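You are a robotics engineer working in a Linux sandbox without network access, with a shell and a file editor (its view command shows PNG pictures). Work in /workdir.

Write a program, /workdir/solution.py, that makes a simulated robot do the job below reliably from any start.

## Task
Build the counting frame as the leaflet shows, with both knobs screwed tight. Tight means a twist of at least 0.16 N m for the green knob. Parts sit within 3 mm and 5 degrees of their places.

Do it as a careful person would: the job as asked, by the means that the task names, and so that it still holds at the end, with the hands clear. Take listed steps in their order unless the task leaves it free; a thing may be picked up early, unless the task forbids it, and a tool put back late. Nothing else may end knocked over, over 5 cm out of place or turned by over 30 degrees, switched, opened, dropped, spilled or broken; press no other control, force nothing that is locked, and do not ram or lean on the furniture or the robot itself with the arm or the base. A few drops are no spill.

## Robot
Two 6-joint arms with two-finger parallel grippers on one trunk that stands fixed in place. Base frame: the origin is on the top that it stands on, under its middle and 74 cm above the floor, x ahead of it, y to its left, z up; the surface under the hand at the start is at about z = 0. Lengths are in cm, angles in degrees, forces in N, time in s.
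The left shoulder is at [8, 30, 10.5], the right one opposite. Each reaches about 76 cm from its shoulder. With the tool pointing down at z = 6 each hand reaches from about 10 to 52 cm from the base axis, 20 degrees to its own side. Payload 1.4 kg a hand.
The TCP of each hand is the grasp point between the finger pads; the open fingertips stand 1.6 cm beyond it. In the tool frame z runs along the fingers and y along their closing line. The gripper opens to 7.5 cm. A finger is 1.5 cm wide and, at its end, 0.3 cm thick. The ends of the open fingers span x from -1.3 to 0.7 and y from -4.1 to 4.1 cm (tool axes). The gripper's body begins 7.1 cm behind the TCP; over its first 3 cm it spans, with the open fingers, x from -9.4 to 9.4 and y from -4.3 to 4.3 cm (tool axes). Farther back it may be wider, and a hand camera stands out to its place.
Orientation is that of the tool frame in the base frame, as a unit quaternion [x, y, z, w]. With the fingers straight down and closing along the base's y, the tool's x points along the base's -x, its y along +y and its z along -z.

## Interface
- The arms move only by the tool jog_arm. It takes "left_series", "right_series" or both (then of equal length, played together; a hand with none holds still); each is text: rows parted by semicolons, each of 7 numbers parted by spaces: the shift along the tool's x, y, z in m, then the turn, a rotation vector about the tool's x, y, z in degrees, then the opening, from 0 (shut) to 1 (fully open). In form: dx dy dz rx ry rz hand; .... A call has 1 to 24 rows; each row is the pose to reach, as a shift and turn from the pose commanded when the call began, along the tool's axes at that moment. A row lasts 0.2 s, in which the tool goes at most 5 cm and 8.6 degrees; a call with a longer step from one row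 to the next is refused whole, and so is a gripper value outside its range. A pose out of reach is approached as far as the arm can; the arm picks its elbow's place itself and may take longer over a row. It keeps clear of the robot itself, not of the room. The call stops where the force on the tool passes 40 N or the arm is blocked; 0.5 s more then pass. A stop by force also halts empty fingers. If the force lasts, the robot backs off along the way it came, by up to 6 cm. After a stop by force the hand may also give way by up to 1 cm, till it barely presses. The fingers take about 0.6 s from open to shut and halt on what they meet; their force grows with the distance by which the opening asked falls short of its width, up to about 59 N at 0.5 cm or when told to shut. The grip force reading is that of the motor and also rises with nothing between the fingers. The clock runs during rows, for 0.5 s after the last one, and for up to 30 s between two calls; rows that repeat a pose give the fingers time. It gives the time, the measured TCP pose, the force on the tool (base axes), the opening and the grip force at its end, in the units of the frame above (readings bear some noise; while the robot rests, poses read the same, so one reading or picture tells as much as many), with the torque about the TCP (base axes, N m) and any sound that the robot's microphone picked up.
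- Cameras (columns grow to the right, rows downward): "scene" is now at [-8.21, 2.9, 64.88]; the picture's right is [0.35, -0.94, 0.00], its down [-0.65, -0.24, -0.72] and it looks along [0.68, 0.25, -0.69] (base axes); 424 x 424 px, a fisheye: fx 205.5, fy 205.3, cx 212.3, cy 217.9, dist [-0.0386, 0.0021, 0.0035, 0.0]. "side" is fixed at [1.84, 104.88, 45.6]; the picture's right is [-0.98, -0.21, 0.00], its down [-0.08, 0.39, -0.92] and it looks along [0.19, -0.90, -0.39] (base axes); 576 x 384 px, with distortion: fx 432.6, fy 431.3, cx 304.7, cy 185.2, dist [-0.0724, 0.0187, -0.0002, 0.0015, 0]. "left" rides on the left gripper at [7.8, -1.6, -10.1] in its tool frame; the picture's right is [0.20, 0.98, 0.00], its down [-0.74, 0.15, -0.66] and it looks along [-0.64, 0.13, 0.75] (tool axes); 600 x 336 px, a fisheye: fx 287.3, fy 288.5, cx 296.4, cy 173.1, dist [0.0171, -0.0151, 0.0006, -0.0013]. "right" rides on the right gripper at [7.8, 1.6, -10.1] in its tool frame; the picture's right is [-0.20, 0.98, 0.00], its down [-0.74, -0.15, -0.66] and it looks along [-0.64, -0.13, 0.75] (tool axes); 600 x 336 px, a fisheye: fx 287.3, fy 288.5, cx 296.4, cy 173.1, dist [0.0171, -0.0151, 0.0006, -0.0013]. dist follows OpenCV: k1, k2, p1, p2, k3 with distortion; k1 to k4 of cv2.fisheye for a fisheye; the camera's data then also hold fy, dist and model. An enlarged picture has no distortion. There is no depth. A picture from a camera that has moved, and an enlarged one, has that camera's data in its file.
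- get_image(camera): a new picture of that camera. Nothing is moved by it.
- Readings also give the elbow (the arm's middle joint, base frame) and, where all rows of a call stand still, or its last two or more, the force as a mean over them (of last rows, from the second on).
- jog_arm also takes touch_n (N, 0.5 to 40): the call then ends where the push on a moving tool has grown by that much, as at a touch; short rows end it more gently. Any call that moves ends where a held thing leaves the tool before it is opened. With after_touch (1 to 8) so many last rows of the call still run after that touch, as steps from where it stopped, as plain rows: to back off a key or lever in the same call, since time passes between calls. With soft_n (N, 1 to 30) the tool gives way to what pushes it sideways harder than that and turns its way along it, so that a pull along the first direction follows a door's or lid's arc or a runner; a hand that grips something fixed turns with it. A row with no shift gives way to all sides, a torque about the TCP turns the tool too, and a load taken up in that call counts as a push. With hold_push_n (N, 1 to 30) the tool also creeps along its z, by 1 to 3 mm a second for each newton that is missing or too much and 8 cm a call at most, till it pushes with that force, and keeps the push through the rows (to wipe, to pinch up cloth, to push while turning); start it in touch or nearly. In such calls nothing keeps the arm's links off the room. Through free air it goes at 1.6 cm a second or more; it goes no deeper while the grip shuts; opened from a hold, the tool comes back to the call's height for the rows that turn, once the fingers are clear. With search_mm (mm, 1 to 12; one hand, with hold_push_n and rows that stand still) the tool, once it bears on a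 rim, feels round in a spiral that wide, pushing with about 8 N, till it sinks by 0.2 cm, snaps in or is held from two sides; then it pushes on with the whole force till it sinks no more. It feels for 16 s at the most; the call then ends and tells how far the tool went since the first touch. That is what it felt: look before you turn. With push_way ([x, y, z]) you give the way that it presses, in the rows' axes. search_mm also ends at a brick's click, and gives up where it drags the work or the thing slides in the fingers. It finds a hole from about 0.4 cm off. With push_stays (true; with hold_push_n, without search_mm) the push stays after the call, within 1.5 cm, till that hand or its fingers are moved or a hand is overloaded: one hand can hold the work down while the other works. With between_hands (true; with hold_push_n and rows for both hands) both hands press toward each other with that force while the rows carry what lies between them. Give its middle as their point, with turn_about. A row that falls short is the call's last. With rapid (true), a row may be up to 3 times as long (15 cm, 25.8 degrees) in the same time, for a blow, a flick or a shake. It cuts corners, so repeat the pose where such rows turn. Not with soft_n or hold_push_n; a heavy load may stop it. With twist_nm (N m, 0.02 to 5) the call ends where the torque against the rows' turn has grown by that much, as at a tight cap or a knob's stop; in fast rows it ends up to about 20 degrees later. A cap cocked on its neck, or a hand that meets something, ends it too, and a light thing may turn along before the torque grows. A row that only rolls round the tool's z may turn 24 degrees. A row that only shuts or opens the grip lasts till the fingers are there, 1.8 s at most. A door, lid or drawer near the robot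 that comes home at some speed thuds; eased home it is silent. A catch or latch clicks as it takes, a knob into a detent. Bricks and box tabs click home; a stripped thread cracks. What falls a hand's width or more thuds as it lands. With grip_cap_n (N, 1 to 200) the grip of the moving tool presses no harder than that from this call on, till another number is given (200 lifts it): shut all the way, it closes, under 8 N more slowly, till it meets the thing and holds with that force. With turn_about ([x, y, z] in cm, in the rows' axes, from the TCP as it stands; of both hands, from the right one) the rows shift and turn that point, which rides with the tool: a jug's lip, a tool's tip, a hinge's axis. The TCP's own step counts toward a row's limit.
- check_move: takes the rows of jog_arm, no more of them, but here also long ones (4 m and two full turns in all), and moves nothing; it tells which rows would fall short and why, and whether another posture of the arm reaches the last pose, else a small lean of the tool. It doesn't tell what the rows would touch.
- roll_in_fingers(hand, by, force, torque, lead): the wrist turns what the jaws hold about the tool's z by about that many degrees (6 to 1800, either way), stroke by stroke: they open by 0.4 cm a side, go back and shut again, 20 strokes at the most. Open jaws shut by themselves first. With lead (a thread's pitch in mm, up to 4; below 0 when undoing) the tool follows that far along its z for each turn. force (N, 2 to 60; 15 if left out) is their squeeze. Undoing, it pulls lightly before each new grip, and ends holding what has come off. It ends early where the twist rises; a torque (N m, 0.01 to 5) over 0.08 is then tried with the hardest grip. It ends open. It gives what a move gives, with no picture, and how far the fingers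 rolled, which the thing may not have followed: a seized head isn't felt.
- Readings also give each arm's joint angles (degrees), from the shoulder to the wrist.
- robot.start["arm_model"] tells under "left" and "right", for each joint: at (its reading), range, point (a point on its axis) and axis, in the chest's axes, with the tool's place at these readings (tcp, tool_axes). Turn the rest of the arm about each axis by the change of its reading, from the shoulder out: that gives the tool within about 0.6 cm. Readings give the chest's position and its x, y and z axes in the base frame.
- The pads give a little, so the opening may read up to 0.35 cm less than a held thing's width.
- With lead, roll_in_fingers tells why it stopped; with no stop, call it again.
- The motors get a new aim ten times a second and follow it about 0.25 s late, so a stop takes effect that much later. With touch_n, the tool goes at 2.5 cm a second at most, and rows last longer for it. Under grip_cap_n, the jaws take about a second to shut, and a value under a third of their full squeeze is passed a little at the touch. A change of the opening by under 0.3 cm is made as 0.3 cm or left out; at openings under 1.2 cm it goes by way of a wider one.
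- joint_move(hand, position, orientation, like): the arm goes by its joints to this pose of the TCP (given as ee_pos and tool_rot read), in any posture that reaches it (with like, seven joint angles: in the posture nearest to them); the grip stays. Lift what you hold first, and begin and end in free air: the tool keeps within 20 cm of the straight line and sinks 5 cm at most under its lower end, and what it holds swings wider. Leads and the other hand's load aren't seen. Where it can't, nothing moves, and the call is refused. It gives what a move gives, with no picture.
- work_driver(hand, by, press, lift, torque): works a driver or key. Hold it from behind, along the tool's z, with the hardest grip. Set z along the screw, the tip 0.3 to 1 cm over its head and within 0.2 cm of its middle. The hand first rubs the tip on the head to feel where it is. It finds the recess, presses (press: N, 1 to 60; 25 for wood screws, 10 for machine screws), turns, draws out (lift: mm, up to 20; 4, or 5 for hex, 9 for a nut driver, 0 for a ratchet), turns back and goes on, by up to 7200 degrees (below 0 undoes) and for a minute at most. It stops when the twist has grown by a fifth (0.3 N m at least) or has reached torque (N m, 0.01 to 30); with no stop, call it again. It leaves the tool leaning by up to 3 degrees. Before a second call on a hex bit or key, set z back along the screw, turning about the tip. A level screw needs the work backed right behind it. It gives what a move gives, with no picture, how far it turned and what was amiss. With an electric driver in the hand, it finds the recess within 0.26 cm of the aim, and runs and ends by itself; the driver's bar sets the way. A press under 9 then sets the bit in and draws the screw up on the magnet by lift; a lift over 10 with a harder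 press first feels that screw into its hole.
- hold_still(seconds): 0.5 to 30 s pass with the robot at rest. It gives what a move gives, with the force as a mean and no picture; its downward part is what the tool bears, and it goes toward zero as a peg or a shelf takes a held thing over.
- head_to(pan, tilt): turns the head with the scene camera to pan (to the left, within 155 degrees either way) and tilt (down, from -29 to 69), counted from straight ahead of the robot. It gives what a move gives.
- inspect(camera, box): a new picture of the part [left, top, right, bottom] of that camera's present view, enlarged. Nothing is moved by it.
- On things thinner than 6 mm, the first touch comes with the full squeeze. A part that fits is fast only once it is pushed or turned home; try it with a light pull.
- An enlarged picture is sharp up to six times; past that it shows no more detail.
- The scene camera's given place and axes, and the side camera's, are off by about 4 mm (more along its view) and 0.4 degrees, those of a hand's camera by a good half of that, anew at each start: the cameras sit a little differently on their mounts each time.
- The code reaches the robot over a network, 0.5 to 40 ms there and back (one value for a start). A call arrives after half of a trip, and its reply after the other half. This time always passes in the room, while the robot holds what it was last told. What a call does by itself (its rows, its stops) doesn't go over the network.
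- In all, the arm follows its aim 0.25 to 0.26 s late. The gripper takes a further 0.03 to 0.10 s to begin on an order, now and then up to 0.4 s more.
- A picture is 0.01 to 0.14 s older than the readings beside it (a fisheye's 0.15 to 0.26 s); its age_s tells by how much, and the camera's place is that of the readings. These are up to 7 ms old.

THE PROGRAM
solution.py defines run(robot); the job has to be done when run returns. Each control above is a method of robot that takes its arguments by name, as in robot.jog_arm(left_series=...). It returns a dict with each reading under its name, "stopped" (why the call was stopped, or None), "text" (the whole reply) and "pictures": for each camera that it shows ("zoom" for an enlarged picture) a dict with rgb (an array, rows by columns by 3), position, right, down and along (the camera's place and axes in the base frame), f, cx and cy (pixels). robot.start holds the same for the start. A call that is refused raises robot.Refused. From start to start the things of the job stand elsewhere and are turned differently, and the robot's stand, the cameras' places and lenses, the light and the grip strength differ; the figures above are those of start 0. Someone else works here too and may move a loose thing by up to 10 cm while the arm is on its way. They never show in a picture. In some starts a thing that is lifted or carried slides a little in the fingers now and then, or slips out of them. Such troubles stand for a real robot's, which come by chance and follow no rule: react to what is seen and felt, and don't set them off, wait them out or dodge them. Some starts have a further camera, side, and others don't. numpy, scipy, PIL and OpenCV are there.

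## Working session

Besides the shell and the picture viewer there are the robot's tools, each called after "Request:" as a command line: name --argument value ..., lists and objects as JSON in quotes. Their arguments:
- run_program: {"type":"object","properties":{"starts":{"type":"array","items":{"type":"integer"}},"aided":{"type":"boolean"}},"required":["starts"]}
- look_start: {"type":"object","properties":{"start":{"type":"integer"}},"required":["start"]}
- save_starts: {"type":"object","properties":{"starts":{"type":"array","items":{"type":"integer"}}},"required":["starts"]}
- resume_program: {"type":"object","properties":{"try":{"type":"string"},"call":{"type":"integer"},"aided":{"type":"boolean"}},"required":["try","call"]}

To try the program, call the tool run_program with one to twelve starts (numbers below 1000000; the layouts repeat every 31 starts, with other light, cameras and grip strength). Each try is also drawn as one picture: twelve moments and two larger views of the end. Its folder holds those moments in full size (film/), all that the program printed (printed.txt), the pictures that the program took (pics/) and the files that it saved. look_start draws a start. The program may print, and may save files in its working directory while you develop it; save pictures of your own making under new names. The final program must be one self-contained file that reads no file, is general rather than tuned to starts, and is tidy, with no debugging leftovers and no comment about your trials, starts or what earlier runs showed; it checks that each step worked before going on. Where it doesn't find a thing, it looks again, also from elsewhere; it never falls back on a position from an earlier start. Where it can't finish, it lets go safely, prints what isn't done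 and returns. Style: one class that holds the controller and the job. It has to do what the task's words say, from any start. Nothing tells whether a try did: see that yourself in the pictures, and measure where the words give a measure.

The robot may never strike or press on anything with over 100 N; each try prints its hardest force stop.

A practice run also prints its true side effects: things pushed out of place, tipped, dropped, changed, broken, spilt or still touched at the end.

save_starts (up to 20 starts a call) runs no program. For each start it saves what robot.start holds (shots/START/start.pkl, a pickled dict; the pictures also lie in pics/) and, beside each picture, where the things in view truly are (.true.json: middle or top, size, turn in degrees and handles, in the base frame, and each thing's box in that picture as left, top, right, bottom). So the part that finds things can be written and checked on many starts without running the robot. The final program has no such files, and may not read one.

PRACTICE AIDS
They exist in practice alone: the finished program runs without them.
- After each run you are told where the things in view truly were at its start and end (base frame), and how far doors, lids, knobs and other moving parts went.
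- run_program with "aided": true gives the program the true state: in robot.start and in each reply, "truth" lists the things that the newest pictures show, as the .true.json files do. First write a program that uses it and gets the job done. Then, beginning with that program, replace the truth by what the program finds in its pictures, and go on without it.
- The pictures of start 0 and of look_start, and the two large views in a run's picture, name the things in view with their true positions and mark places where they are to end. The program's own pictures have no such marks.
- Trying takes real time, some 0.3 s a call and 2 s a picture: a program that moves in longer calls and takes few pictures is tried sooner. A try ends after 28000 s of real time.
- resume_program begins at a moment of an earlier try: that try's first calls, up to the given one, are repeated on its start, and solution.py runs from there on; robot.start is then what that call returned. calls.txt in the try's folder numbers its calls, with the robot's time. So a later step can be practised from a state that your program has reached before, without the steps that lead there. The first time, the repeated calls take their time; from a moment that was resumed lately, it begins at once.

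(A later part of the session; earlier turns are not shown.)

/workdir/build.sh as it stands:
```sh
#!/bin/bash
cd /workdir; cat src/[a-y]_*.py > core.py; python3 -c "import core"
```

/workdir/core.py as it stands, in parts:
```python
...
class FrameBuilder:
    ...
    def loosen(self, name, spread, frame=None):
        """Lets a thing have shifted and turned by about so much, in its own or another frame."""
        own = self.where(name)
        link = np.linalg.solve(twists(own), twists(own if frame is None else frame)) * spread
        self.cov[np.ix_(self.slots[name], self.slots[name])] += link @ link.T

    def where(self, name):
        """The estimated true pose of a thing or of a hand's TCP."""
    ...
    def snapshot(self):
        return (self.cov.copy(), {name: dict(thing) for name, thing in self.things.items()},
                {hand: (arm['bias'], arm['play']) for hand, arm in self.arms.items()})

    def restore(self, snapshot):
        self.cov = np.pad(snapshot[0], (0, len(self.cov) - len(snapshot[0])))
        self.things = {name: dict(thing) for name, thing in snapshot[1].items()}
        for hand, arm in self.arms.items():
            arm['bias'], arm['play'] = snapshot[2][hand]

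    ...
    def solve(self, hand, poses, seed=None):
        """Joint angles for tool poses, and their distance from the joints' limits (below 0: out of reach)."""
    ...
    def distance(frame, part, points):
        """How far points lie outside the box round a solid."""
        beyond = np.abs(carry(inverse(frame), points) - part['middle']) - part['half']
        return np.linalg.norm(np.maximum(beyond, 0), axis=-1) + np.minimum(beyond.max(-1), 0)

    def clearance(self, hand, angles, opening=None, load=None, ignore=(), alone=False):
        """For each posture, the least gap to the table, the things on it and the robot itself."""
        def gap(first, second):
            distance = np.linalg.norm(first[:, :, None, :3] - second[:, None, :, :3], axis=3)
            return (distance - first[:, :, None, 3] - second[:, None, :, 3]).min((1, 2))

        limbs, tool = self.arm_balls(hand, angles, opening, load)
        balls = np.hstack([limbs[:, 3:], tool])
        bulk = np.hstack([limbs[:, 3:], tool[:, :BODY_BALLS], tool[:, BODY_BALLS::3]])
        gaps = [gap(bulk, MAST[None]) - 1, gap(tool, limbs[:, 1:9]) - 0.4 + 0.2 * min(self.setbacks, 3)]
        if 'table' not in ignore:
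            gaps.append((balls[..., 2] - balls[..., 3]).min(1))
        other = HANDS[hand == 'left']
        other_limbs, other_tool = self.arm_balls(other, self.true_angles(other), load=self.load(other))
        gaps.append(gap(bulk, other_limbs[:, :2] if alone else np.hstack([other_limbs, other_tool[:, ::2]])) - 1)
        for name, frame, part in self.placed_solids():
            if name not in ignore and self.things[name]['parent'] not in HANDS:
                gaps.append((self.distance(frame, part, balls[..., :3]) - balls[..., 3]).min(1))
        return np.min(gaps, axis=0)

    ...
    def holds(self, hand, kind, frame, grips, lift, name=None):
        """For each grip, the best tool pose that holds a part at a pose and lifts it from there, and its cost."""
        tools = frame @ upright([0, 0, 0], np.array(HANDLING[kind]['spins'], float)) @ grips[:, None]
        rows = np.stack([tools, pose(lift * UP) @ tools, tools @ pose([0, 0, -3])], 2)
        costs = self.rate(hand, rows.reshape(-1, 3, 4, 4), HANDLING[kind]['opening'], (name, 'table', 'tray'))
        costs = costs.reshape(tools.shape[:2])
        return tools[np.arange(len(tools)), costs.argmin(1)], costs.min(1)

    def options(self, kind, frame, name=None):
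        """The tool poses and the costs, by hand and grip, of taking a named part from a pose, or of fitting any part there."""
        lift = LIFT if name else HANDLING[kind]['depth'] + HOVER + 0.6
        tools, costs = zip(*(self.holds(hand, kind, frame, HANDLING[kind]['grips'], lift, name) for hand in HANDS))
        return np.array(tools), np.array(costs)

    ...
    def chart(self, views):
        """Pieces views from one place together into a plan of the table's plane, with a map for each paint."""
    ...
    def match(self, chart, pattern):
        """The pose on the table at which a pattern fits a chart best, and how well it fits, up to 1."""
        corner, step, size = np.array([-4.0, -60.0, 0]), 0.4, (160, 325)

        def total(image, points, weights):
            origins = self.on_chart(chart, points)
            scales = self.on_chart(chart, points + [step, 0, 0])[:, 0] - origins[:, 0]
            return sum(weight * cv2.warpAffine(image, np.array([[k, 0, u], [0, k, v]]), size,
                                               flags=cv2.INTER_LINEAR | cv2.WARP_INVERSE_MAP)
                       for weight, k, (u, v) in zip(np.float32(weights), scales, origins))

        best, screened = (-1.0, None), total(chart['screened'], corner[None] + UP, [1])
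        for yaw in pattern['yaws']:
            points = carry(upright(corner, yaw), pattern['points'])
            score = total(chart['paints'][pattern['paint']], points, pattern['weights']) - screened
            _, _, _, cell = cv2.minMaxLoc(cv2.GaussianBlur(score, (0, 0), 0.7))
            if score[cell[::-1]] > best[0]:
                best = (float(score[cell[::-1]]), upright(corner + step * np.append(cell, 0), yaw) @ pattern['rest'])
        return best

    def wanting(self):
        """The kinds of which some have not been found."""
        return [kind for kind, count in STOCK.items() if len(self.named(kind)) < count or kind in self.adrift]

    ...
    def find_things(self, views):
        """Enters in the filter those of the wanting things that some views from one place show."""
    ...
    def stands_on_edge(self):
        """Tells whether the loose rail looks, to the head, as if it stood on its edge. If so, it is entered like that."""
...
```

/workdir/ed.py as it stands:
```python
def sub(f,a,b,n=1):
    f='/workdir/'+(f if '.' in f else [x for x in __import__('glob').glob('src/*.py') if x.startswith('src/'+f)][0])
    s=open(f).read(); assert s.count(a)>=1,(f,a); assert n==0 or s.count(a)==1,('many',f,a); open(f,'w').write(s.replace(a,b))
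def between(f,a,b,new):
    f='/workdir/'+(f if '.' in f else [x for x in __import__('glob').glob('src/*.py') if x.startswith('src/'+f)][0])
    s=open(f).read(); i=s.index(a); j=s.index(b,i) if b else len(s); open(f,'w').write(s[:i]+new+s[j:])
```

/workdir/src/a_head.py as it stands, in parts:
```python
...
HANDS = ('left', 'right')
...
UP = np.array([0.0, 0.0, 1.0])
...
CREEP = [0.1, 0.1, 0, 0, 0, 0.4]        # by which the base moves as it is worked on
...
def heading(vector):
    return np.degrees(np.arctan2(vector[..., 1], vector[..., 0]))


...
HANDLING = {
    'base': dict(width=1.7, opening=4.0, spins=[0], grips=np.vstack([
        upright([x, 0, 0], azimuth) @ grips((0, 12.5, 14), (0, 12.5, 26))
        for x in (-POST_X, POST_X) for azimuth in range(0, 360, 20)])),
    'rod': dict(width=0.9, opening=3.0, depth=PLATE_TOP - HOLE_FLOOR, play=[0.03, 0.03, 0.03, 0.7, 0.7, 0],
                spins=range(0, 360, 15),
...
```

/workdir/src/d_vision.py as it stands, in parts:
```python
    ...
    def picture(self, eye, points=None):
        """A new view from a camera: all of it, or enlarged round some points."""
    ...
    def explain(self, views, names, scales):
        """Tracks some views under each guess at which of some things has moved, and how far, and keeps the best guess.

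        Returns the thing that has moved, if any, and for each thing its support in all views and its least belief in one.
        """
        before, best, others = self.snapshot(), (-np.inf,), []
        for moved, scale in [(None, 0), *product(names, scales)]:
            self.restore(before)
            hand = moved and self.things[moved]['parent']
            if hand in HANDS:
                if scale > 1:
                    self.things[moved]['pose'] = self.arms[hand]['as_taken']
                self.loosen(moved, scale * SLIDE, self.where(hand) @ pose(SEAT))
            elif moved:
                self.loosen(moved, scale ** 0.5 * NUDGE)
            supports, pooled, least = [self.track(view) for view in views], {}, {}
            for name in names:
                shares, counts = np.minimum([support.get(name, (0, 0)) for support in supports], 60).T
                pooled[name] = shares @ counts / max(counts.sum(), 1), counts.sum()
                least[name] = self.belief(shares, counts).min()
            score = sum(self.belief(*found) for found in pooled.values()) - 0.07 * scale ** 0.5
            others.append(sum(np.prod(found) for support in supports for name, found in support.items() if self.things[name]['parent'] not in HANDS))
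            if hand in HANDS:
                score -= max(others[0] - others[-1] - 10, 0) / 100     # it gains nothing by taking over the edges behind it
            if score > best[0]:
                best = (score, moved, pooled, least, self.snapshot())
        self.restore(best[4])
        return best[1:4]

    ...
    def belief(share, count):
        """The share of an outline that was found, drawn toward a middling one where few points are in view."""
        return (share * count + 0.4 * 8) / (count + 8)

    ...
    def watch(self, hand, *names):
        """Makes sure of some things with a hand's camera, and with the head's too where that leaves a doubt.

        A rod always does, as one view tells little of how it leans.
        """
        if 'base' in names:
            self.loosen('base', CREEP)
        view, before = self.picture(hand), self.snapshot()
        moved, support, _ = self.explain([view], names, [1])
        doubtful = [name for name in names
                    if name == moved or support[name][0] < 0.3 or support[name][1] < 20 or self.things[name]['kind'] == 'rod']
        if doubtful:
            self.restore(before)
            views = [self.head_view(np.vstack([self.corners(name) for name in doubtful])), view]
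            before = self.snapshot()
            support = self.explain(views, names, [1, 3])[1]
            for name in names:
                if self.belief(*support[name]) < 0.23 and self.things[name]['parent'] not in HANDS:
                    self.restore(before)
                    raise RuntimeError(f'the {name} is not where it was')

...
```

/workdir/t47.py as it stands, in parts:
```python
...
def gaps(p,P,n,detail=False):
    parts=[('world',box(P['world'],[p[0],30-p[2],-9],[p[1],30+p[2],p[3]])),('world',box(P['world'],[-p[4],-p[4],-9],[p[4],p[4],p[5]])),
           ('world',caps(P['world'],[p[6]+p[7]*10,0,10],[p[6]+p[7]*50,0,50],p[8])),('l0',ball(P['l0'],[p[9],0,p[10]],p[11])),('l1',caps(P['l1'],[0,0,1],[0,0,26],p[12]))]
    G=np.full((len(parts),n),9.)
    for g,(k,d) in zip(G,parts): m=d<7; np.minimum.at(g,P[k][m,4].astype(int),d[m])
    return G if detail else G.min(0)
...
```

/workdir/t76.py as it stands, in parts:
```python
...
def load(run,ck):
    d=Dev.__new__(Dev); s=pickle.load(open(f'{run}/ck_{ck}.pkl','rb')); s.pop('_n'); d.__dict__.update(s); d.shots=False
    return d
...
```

View /tmp/a.png

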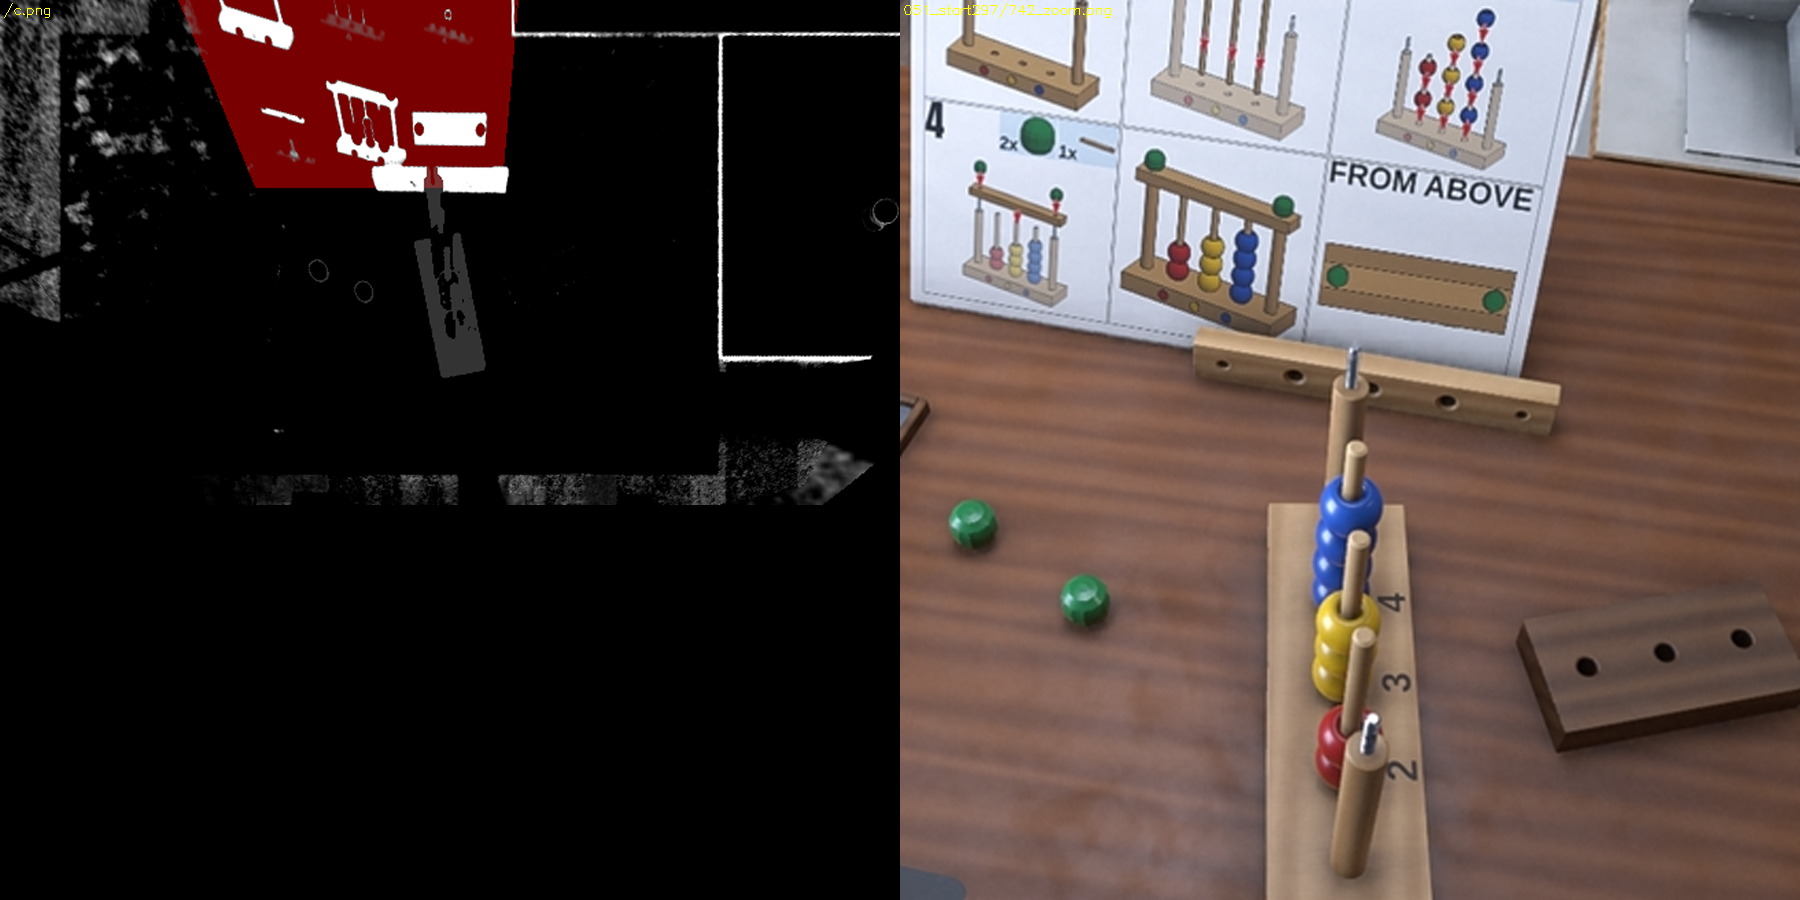

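```bash
cd /workdir && cat > /tmp/e.py <<'EOF'
from ed import *
sub('g','''        best, screened = (-1.0, None), total(chart['screened'], corner[None] + UP, [1])
''','''        margin = 2.5 * (self.setbacks > 0)      # what has fallen may lie right at the leaflet's foot
        best, screened = (-1.0, None), total(chart['screened'], corner[None] + [-margin, 0, 1], [1])
''')
sub('d','''        A rod always does, as one view tells little of how it leans.
        """
        if 'base' in names:
            self.loosen('base', CREEP)
        view, before = self.picture(hand), self.snapshot()
''','''        A rod always does, as one view tells little of how it leans. If a thing has gone far, the plan no longer holds.
        """
        if 'base' in names:
            self.loosen('base', CREEP)
        view, before = self.picture(hand), self.snapshot()
        spots = {name: self.where(name)[:3, 3] for name in names if self.things[name]['parent'] not in HANDS}
''')
sub('d','''            for name in names:
                if self.belief(*support[name]) < 0.23 and self.things[name]['parent'] not in HANDS:
                    self.restore(before)
                    raise RuntimeError(f'the {name} is not where it was')
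''','''            for name, spot in spots.items():
                if self.belief(*support[name]) < 0.23:
                    self.restore(before)
                    raise RuntimeError(f'the {name} is not where it was')
                if np.linalg.norm(self.where(name)[:3, 3] - spot) > 1.3:
                    raise RuntimeError(f'the {name} has been moved')
''')
EOF
PYTHONPATH=. python3 /tmp/e.py && ./build.sh && sed -n 245,264p src/a_head.py && cat > t77.py <<'EOF'
from t76 import *
run='runs/051_start297'; d=load(run,729); d.setbacks=1
views=[view(d,run,'737_scene')]+[view(d,run,f'{i}_zoom') for i in range(738,744)]
print(d.wanting()); d.find_things(views); print(d.wanting(), d.where('rail')[:3,3])
d.head_view=lambda p: views[5]
print(d.stands_on_edge(), d.where('rail')[:3,3],heading(d.where('rail')[:3,0]))
tools,costs=d.options('rail on edge',d.where('rail'),'rail'); print(costs)
for hand in HANDS:
    g=d.where('rail')@HANDLING['rail on edge']['grips']
    a,m=d.solve(hand,g); print(hand,m.round(), d.clearance(hand,a,3.4,None,('rail','table'),alone=True), d.clearance(hand,a,3.4,None,('rail','table','leaflet'),alone=True),sep='\n')
EOF
python3 t77.py
```

```text
# its play on the base, the turns about its z that leave it the same, and the grips to choose from.
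BALL_TILTS = (-35, -27, -15, 0, 8, 14, 20, 27, 35, 43)
HANDLING = {
    'base': dict(width=1.7, opening=4.0, spins=[0], grips=np.vstack([
        upright([x, 0, 0], azimuth) @ grips((0, 12.5, 14), (0, 12.5, 26))
        for x in (-POST_X, POST_X) for azimuth in range(0, 360, 20)])),
    'rod': dict(width=0.9, opening=3.0, depth=PLATE_TOP - HOLE_FLOOR, play=[0.03, 0.03, 0.03, 0.7, 0.7, 0],
                spins=range(0, 360, 15),
                grips=grips((0, 14, 14), (0, 12.5, 8), (0, 12.5, 14), (0, 12.5, 20), (0, 11, 26), (0, 14, 26), (0, 12.5, 35))),
    'rail': dict(width=3.1, opening=5.2, depth=STUD_TOP - POST_TOP, play=[0.03, 0.03, 0.05, 0, 0, 0.2], spins=[0, 180],
                 grips=grips(*[(x, 1.3, tilt) for x in (0, -5, 5) for tilt in (14, 20, 27, 35, 43)])),
    'rail on edge': dict(width=1.65, opening=3.4, spins=[0], grips=np.vstack([
        upright([0, 0, 0], azimuth) @ grips(*[(x, 2.5, tilt) for x in (0, -5, 5) for tilt in (14, 27)]) for azimuth in (0, 180)])),
    'knob': dict(width=2.65, opening=4.6, play=[0.02, 0.02, 0.1, 0, 0, 0], spins=range(0, 360, 6),
                 grips=grips(*[(0, 0.2, tilt) for tilt in BALL_TILTS])),
    **{colour: dict(width=3.05, opening=4.8, depth=THREADED, play=[0.1, 0.1, 0.05, 0, 0, 0], spins=range(0, 360, 15),
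                    grips=grips(*[(0, 0, tilt) for tilt in BALL_TILTS])) for colour in COLOURS},
}


['rail']
[] [47.17  5.46  0.  ]
True [45.72  5.5   0.  ] 89.36727427309165
[[inf inf inf inf inf inf inf inf inf inf inf inf]
 [inf inf inf inf inf inf inf inf inf inf inf inf]]
left
[-12. -19. -17. -99.  -7. -13.  23.  34.  26.  34.  18.  33.]
[-0.96 -0.99 -0.91 -2.27 -1.   -1.04 -0.96 -1.   -1.01 -1.04 -0.92 -0.95]
[ 2.3   1.52  1.63 -2.27  2.64  2.25  2.57  2.84  2.81  2.98  2.19  2.62]
right
[-99.  20.   6.  26. -99. -99. -99. -99. -99. -99. -99. -99.]
[ 0.   -0.99 -0.91 -0.94  0.69 -0.49  0.63  0.45  0.54  0.4  -0.1   0.53]
[0.81 2.17 2.   2.66 0.69 0.71 0.63 0.45 0.54 0.4  0.75 0.53]
```

```bash
cd /workdir && cat > /tmp/e.py <<'EOF'
from ed import *
sub('e','''                gaps.append((self.distance(frame, part, balls[..., :3]) - balls[..., 3]).min(1))
''','''                slack = 0.5 * min(self.setbacks, 2) * (name == 'leaflet')       # its solid is thicker than it is
                gaps.append((self.distance(frame, part, balls[..., :3]) - balls[..., 3]).min(1) + slack)
''')
sub('a',"dict(width=1.65, opening=3.4,","dict(width=1.65, opening=3.0,")
EOF
PYTHONPATH=. python3 /tmp/e.py && ./build.sh && awk '/^== fit_rail.*call 450/{p=1} p{print}' runs/051_start289/log.txt | grep -v "^     " | head -95 | cut -c1-215
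```

```text
== fit_rail('rail', 0.0, 15.8) real 977: call 450 t=690.4
APPROACH right rail [ 41.22 -10.63   1.99] tilt 27
  [453] travel left  [-140.   14.   61.   79.   90.    2.] 4.8
  [455] travel right [0.28 0.04 0.31] rot [ 0.2 -0.5 -0.1] [ 24.  15. 103.  39.  76. -34.] 4.7
  [456] confirm right ('rail',) 0.06/156 | 0.52/185 [ 2.94 -0.35 -0.  ] MOVED rail
  [457] confirm scene ('rail',) 0.00/277 + 0.07/156 | 0.38/246 + 0.54/174 | 0.35/247 + 0.53/176 [ 1.63 -2.25  0.  ] MOVED rail
  [458] glide [0.13 0.05 0.19] rot [ 0.1 -0.4 -0. ] F [-6.9, -0.6, 0.2]
  [459] confirm right ('rail',) 0.60/171 | 0.56/171 [0.01 0.   0.  ] 
  [460] glide [ 0.26 -0.03  0.31] rot [ 0.2 -0.8 -0.3] F [1.5, -0.7, 2.8]
  [461] settle x1 0.21 -> 0.12
  [462] nod short 0.22 F [-3.7, -1.6, 0.5] rail: true [40.3, -17.3, 0.9] yaw 59.0 tilt 0 | est-true [ 2.89  4.96 -0.05] lean 0.0
  [462] at rail: true [40.3, -17.3, 0.9] yaw 59.0 tilt 0 | est-true [ 2.89  4.96 -0.05] lean 0.0
  [463] see right f287 base:0.00/44 [ 0. -0.  0.] rail:0.61/183 [-0. -0. -0.]
  [465] glide [-0.11 -0.03 -0.17] rot [-0.2  0.5 -0. ] F [-1.0, 0.5, -4.5]
  [466] confirm right ('rail',) 0.62/145 | 0.61/144 [ 0.1  -0.02 -0.06] 
  [466] taken: width 3.14 grip [0.38 0.02 2.32] rail: true [40.3, -17.4, 3.8] yaw 58.0 tilt 1 | est-true [ 3.02  4.88 -0.  ] lean 1.2
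  [467] travel right [-0.09  0.04  0.15] rot [ 0.2  0.1 -0.2] [ 58. -10.  91.  72.  87.  -5.] 3.4
  [468] confirm right ('rail', 'base') 0.44/145 0.40/24 | 0.58/146 0.40/24 | 0.44/145 0.40/24 [ 0.07 -0.1  -0.14] [-0. -0. -0.] MOVED rail
  [469] confirm scene ('rail', 'base') 0.37/265 0.64/271 + 0.44/145 0.39/24 | 0.37/264 0.64/271 + 0.51/144 0.39/24 | 0.39/263 0.64/271 + 0.53/157 0.27/33 | 0.37/265 0.64/271 + 0.44/145 0.39/24 | 0.37/265 0.64/271 + 
  [473] settle x3 0.11 -> 0.02
  [476] confirm right ['rail'] 0.46/145 + 0.53/313 + 0.31/271 [-0.04 -0.03 -0.  ] 
  [476] poised rail: true [17.2, -11.1, 20.3] yaw 63.0 tilt 3 | est-true [2.52 5.14 0.26] lean 2.4 | base  est-true [-0.11  0.03 -0.  ] lean 0.0
  [477] nod short 0.23 F [-1.8, -2.7, -0.8] rail: true [17.4, -10.8, 19.2] yaw 63.0 tilt 4 | est-true [ 2.55  5.26 -0.44] lean 2.1
  [478] glide [0.03 0.23 1.65] rot [ 2.9 -1.3 -0. ] F [-1.3, 2.0, 10.7]
  [481] confirm right ['rail'] 0.04/145 + 0.04/300 + 0.05/266 [-0.01  0.01 -0.06] 
  [481] confirm right ['rail'] 0.04/145 + 0.04/300 + 0.05/266 | 0.39/165 + 0.49/289 + 0.38/225 | 0.56/171 + 0.51/291 + 0.41/218 [-1.34 -2.92  0.19] MOVED rail
  [482] glide [-0.04 -0.03  0.02] rot [-0.   0.3 -0.1] F [-3.5, -1.3, -6.7]
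  [483] confirm right ('rail', 'base') 0.37/171 0.51/20 | 0.56/166 0.51/20 | 0.37/171 0.51/20 [-0.09 -0.28  0.1 ] [-0.   -0.05 -0.  ] MOVED rail
  [484] confirm scene ('rail', 'base') 0.46/214 0.65/270 + 0.37/170 0.28/20 | 0.48/212 0.65/270 + 0.54/166 0.46/20 | 0.42/236 0.64/264 + 0.46/171 0.48/20 | 0.46/214 0.65/270 + 0.37/170 0.27/20 | 0.46/214 0.65/270 + 
  [487] settle x2 0.12 -> 0.06
  [490] confirm right ['rail'] 0.50/169 + 0.50/367 + 0.43/229 [-0.04 -0.1  -0.04] 
  [494] settle x4 0.23 -> 0.07
  [497] confirm right ['rail'] 0.50/170 + 0.50/370 + 0.43/229 [-0.04 -0.08 -0.01] 
  [500] settle x3 0.17 -> 0.04
  [503] confirm right ['rail'] 0.48/171 + 0.50/374 + 0.44/228 [-0.04 -0.04 -0.  ] 
  [504] settle x1 0.09 -> 0.04
  [507] confirm right ['rail'] 0.49/170 + 0.50/373 + 0.44/228 [ 0.   -0.04 -0.01] 
  [507] poised rail: true [18.5, -8.4, 20.8] yaw 63.0 tilt 5 | est-true [ 1.23  2.32 -0.01] lean 3.1 | base  est-true [-0.12  0.02  0.  ] lean 0.0
  [508] nod short 0.24 F [-2.6, -2.0, -2.2] rail: true [18.8, -7.9, 19.2] yaw 63.0 tilt 2 | est-true [ 1.23  2.33 -0.44] lean 1.8
  [509] glide [0.02 0.13 1.19] rot [ 1.  -0.8 -0. ] F [0.4, 1.8, 8.3]
  [512] confirm right ['rail'] 0.05/167 + 0.04/333 + 0.07/212 [ 0.03 -0.03 -0.02] 
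  [512] confirm right ['rail'] 0.05/167 + 0.04/333 + 0.07/212 | 0.38/156 + 0.35/258 + 0.32/189 | 0.19/199 + 0.21/295 + 0.07/231 [-0.17 -0.43  0.67] MOVED rail
  [513] glide [-0.03  0.06  0.03] rot [ 0.  -0.1  0.1] F [-1.3, -2.1, -4.7]
  [514] confirm right ('rail', 'base') 0.40/89 0.00/0 | 0.41/150 0.00/0 | 0.40/89 0.00/0 [-0.01 -0.01 -0.02] [0.02 0.   0.  ] 
  [515] confirm scene ('rail', 'base') 0.44/207 0.62/308 + 0.42/86 0.00/0 | 0.47/208 0.62/308 + 0.46/144 0.00/0 | 0.36/265 0.62/309 + 0.34/216 0.00/0 | 0.44/207 0.62/308 + 0.42/86 0.00/0 | 0.44/207 0.62/308 + 0.42/8
  [517] settle x1 0.13 -> 0.04
  [520] confirm right ['rail'] 0.35/88 + 0.43/149 + 0.44/206 [-0.05  0.04 -0.11] 
  [524] settle x4 0.14 -> 0.05
  [527] confirm right ['rail'] 0.34/87 + 0.42/152 + 0.46/202 [-0.    0.02 -0.03] 
  [528] settle x1 0.10 -> 0.05
  [531] confirm right ['rail'] 0.35/87 + 0.43/149 + 0.45/203 [-0.    0.01  0.  ] 
  [531] poised rail: true [18.5, -8.3, 20.5] yaw 63.0 tilt 3 | est-true [ 1.13  2.14 -0.01] lean 2.3 | base  est-true [-0.12  0.01  0.  ] lean 0.0
  [532] nod short 0.70 F [-2.1, -3.8, 2.5] rail: true [18.8, -7.9, 19.4] yaw 63.0 tilt 0 | est-true [ 1.02  2.18 -0.08] lean 0.7
  [533] nod short 0.82 F [-4.4, -4.5, 6.1] rail: true [18.8, -7.9, 19.3] yaw 63.0 tilt 1 | est-true [ 1.05  2.2  -0.21] lean 1.9
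  [534] glide [-0.22 -0.23  3.74] rot [ 3.9 -2.5 -0.1] F [-2.6, -3.4, 23.5]
  [537] confirm right ['rail'] 0.24/85 + 0.33/144 + 0.45/205 [ 0.04 -0.01  0.25] 
  [538] glide [-0.04 -0.02 -0.09] rot [-0.3  0.2 -0.1] F [-1.5, -2.0, -6.0]
  [539] confirm right ('rail', 'base') 0.32/85 0.00/0 | 0.39/141 0.00/0 | 0.32/85 0.00/0 [ 0. -0. -0.] [-0.01  0.01  0.  ] 
  [540] confirm scene ('rail', 'base') 0.46/216 0.64/299 + 0.33/83 0.00/0 | 0.46/222 0.64/299 + 0.35/82 0.00/0 | 0.38/243 0.61/313 + 0.30/220 0.00/0 | 0.46/216 0.64/299 + 0.33/83 0.00/0 | 0.46/216 0.64/299 + 0.33/83
  [543] settle x2 0.04 -> 0.03
  [546] confirm right ['rail'] 0.36/84 + 0.45/145 + 0.46/202 [ 0.01 -0.01 -0.13] 
  [546] poised rail: true [18.9, -7.9, 20.4] yaw 63.0 tilt 3 | est-true [ 1.05  2.14 -0.03] lean 2.2 | base  est-true [-0.12  0.01  0.  ] lean 0.0
  [547] nod short 0.66 F [-2.8, -3.8, 2.3] rail: true [19.1, -7.6, 19.4] yaw 63.0 tilt 0 | est-true [ 1.03  2.18 -0.1 ] lean 0.8
  [548] nod short 0.84 F [-4.0, -5.0, 7.2] rail: true [19.1, -7.6, 19.3] yaw 63.0 tilt 1 | est-true [ 1.03  2.19 -0.22] lean 2.0
  [549] glide [0.   0.07 4.01] rot [ 4.9 -3.1 -0. ] F [-2.4, -2.7, 21.8]
  [552] confirm right ['rail'] 0.24/82 + 0.33/140 + 0.46/204 [ 0.06 -0.03  0.24] 
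  [553] glide [-0.08 -0.07  0.46] rot [ 0.8 -0.3 -0.1] F [-1.7, -2.2, -4.5]
  [554] confirm right ('rail', 'base') 0.31/83 0.00/0 | 0.00/0 0.00/0 | 0.31/83 0.00/0 [-0.18 -0.38 -0.11] [-0.  0. -0.] MOVED rail
  [555] confirm scene ('rail', 'base') 0.48/201 0.65/273 + 0.31/83 0.00/0 | 0.47/201 0.65/273 + 0.35/81 0.00/0 | 0.36/239 0.63/279 + 0.24/216 0.19/2 | 0.48/201 0.65/273 + 0.30/83 0.00/0 | 0.48/201 0.65/273 + 0.31/83
  [560] settle x4 0.09 -> 0.05
  [563] confirm right ['rail'] 0.35/83 + 0.45/147 + 0.48/203 [ 0.05 -0.03 -0.11] 
  [567] settle x4 0.15 -> 0.06
  [570] confirm right ['rail'] 0.31/83 + 0.46/139 + 0.47/202 [-0.02  0.02 -0.05] 
  [571] settle x1 0.10 -> 0.05
  [574] confirm right ['rail'] 0.33/83 + 0.46/137 + 0.47/202 [ 0.02 -0.   -0.  ] 
  [574] poised rail: true [18.9, -8.2, 20.6] yaw 63.0 tilt 3 | est-true [ 1.06  2.16 -0.03] lean 2.6 | base  est-true [-0.2   0.02  0.  ] lean 0.0
  [575] nod short 0.68 F [-3.3, -3.8, 2.2] rail: true [19.1, -7.8, 19.4] yaw 63.0 tilt 0 | est-true [ 1.11  2.13 -0.07] lean 0.6
  [576] nod short 0.83 F [-4.3, -4.1, 6.5] rail: true [19.1, -7.8, 19.3] yaw 63.0 tilt 1 | est-true [ 1.11  2.17 -0.19] lean 1.8
  [577] glide [ 0.01 -0.11  3.92] rot [ 4.5 -3.  -0. ] F [-0.5, -5.1, 23.0]
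  [580] confirm right ['rail'] 0.23/82 + 0.31/140 + 0.46/203 [ 0.1  -0.04  0.31] 
  [581] glide [-0.02 -0.15  0.35] rot [ 0.6 -0.3 -0.2] F [0.3, -1.6, -5.0]
  [582] confirm right ('rail', 'base') 0.30/82 0.00/2 | 0.36/88 0.00/0 | 0.30/82 0.06/3 [-0.01 -0.03 -0.  ] [-0. -0.  0.] MOVED rail
  [583] confirm scene ('rail', 'base') 0.47/198 0.65/274 + 0.29/82 0.00/0 | 0.48/201 0.65/275 + 0.36/80 0.00/0 | 0.40/243 0.64/278 + 0.29/174 0.00/0 | 0.47/198 0.65/274 + 0.29/82 0.00/0 | 0.47/198 0.65/274 + 0.29/82
  [585] settle x1 0.14 -> 0.06
  [588] confirm right ['rail'] 0.36/83 + 0.44/146 + 0.45/200 [-0.01 -0.02 -0.17] 
  [592] settle x4 0.15 -> 0.06
  [595] confirm right ['rail'] 0.35/83 + 0.44/145 + 0.46/201 [ 0.04 -0.01 -0.03] 
  [599] settle x4 0.13 -> 0.03
  [602] confirm right ['rail'] 0.34/83 + 0.43/146 + 0.45/201 [-0.05  0.02 -0.04] 
  [606] settle x4 0.11 -> 0.05
  [609] confirm right ['rail'] 0.34/84 + 0.43/150 + 0.46/202 [ 0.01  0.   -0.06] 
  [609] poised rail: true [18.6, -8.0, 20.5] yaw 63.0 tilt 3 | est-true [ 1.03  2.14 -0.05] lean 2.4 | base  est-true [-0.21  0.01  0.  ] lean 0.0
  [610] nod short 0.55 F [-3.1, -3.9, 2.2] rail: true [18.8, -7.6, 19.4] yaw 63.0 tilt 0 | est-true [ 1.01  2.15 -0.16] lean 1.1
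  [611] glide [-0.25  0.03  3.91] rot [ 4.9 -2.4  0.3] F [-4.5, -2.8, 23.2]
  [614] confirm right ['rail'] 0.23/82 + 0.32/140 + 0.45/204 [0.01 0.03 0.29] 
```

```bash
cd /workdir && ls && cat solution.py && cat final.sh && cat build.sh && wc -l src/*.py core.py && ls runs | tail -30
```

```text
__pycache__
ana.py
build.sh
core.py
core_b.py
core_c.py
core_d.py
core_e.py
core_f.py
core_g.py
core_old.py
dev.py
ed.py
fallback_031.py
fallback_044.py
final.sh
harness.py
kin.py
kin0
layouts.py
mont.py
pics
runs
shots
solution.py
src
start0
stub_dev.py
stub_force.py
sw.sh
t1.py
t10.py
t11.py
t12.py
t13.py
t14.py
t15.py
t16.py
t17.py
t18.py
t19.py
t2.py
t20.py
t21.py
t22_knob.py
t23.py
t24.py
t25.py
t26.py
t27.py
t28.py
t3.py
t30.py
t31.py
t32.py
t33.py
t34.py
t35.py
t36.py
t37.py
t38.py
t39.py
t4.py
t40.py
t41.py
t42.py
t43.py
t44.py
t45.py
t46.py
t47.py
t48.py
t49.py
t5.py
t50.py
t51.py
t52.py
t53.py
t54.py
t55.py
t56.py
t57.py
t58.py
t59.py
t6.py
t60.py
t61.py
t62.py
t63.py
t64.py
t65.py
t66.py
t67.py
t68.py
t69.py
t7.py
t70.py
t71.py
t72.py
t73.py
t74.py
t75.py
t76.py
t77.py
t8.py
t9.py
vis0.py
import sys; sys.path.insert(0,'/workdir')
from harness import *
def run(robot): go(robot,dump=False)
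#!/bin/sh
cd /workdir; ./build.sh; cp core.py solution.py
printf '\n\ndef run(robot):\n    FrameBuilder(robot).build()\n' >> solution.py
python3 -c "import solution"; wc -l solution.py
#!/bin/bash
cd /workdir; cat src/[a-y]_*.py > core.py; python3 -c "import core"
   264 src/a_head.py
   231 src/b_state.py
   156 src/c_motion.py
   359 src/d_vision.py
   142 src/e_plan.py
   319 src/f_handle.py
   219 src/g_survey.py
   360 src/h_job.py
  2050 core.py
  4100 total
048_start173
048_start183
048_start190
048_start203
048_start90
049_start203
050_start211
050_start221
050_start226
050_start231
050_start236
050_start238
050_start243
050_start246
050_start250
050_start253
050_start255
050_start263
051_start279
051_start280
051_start282
051_start285
051_start287
051_start289
051_start290
051_start291
051_start292
051_start295
051_start296
051_start297
```

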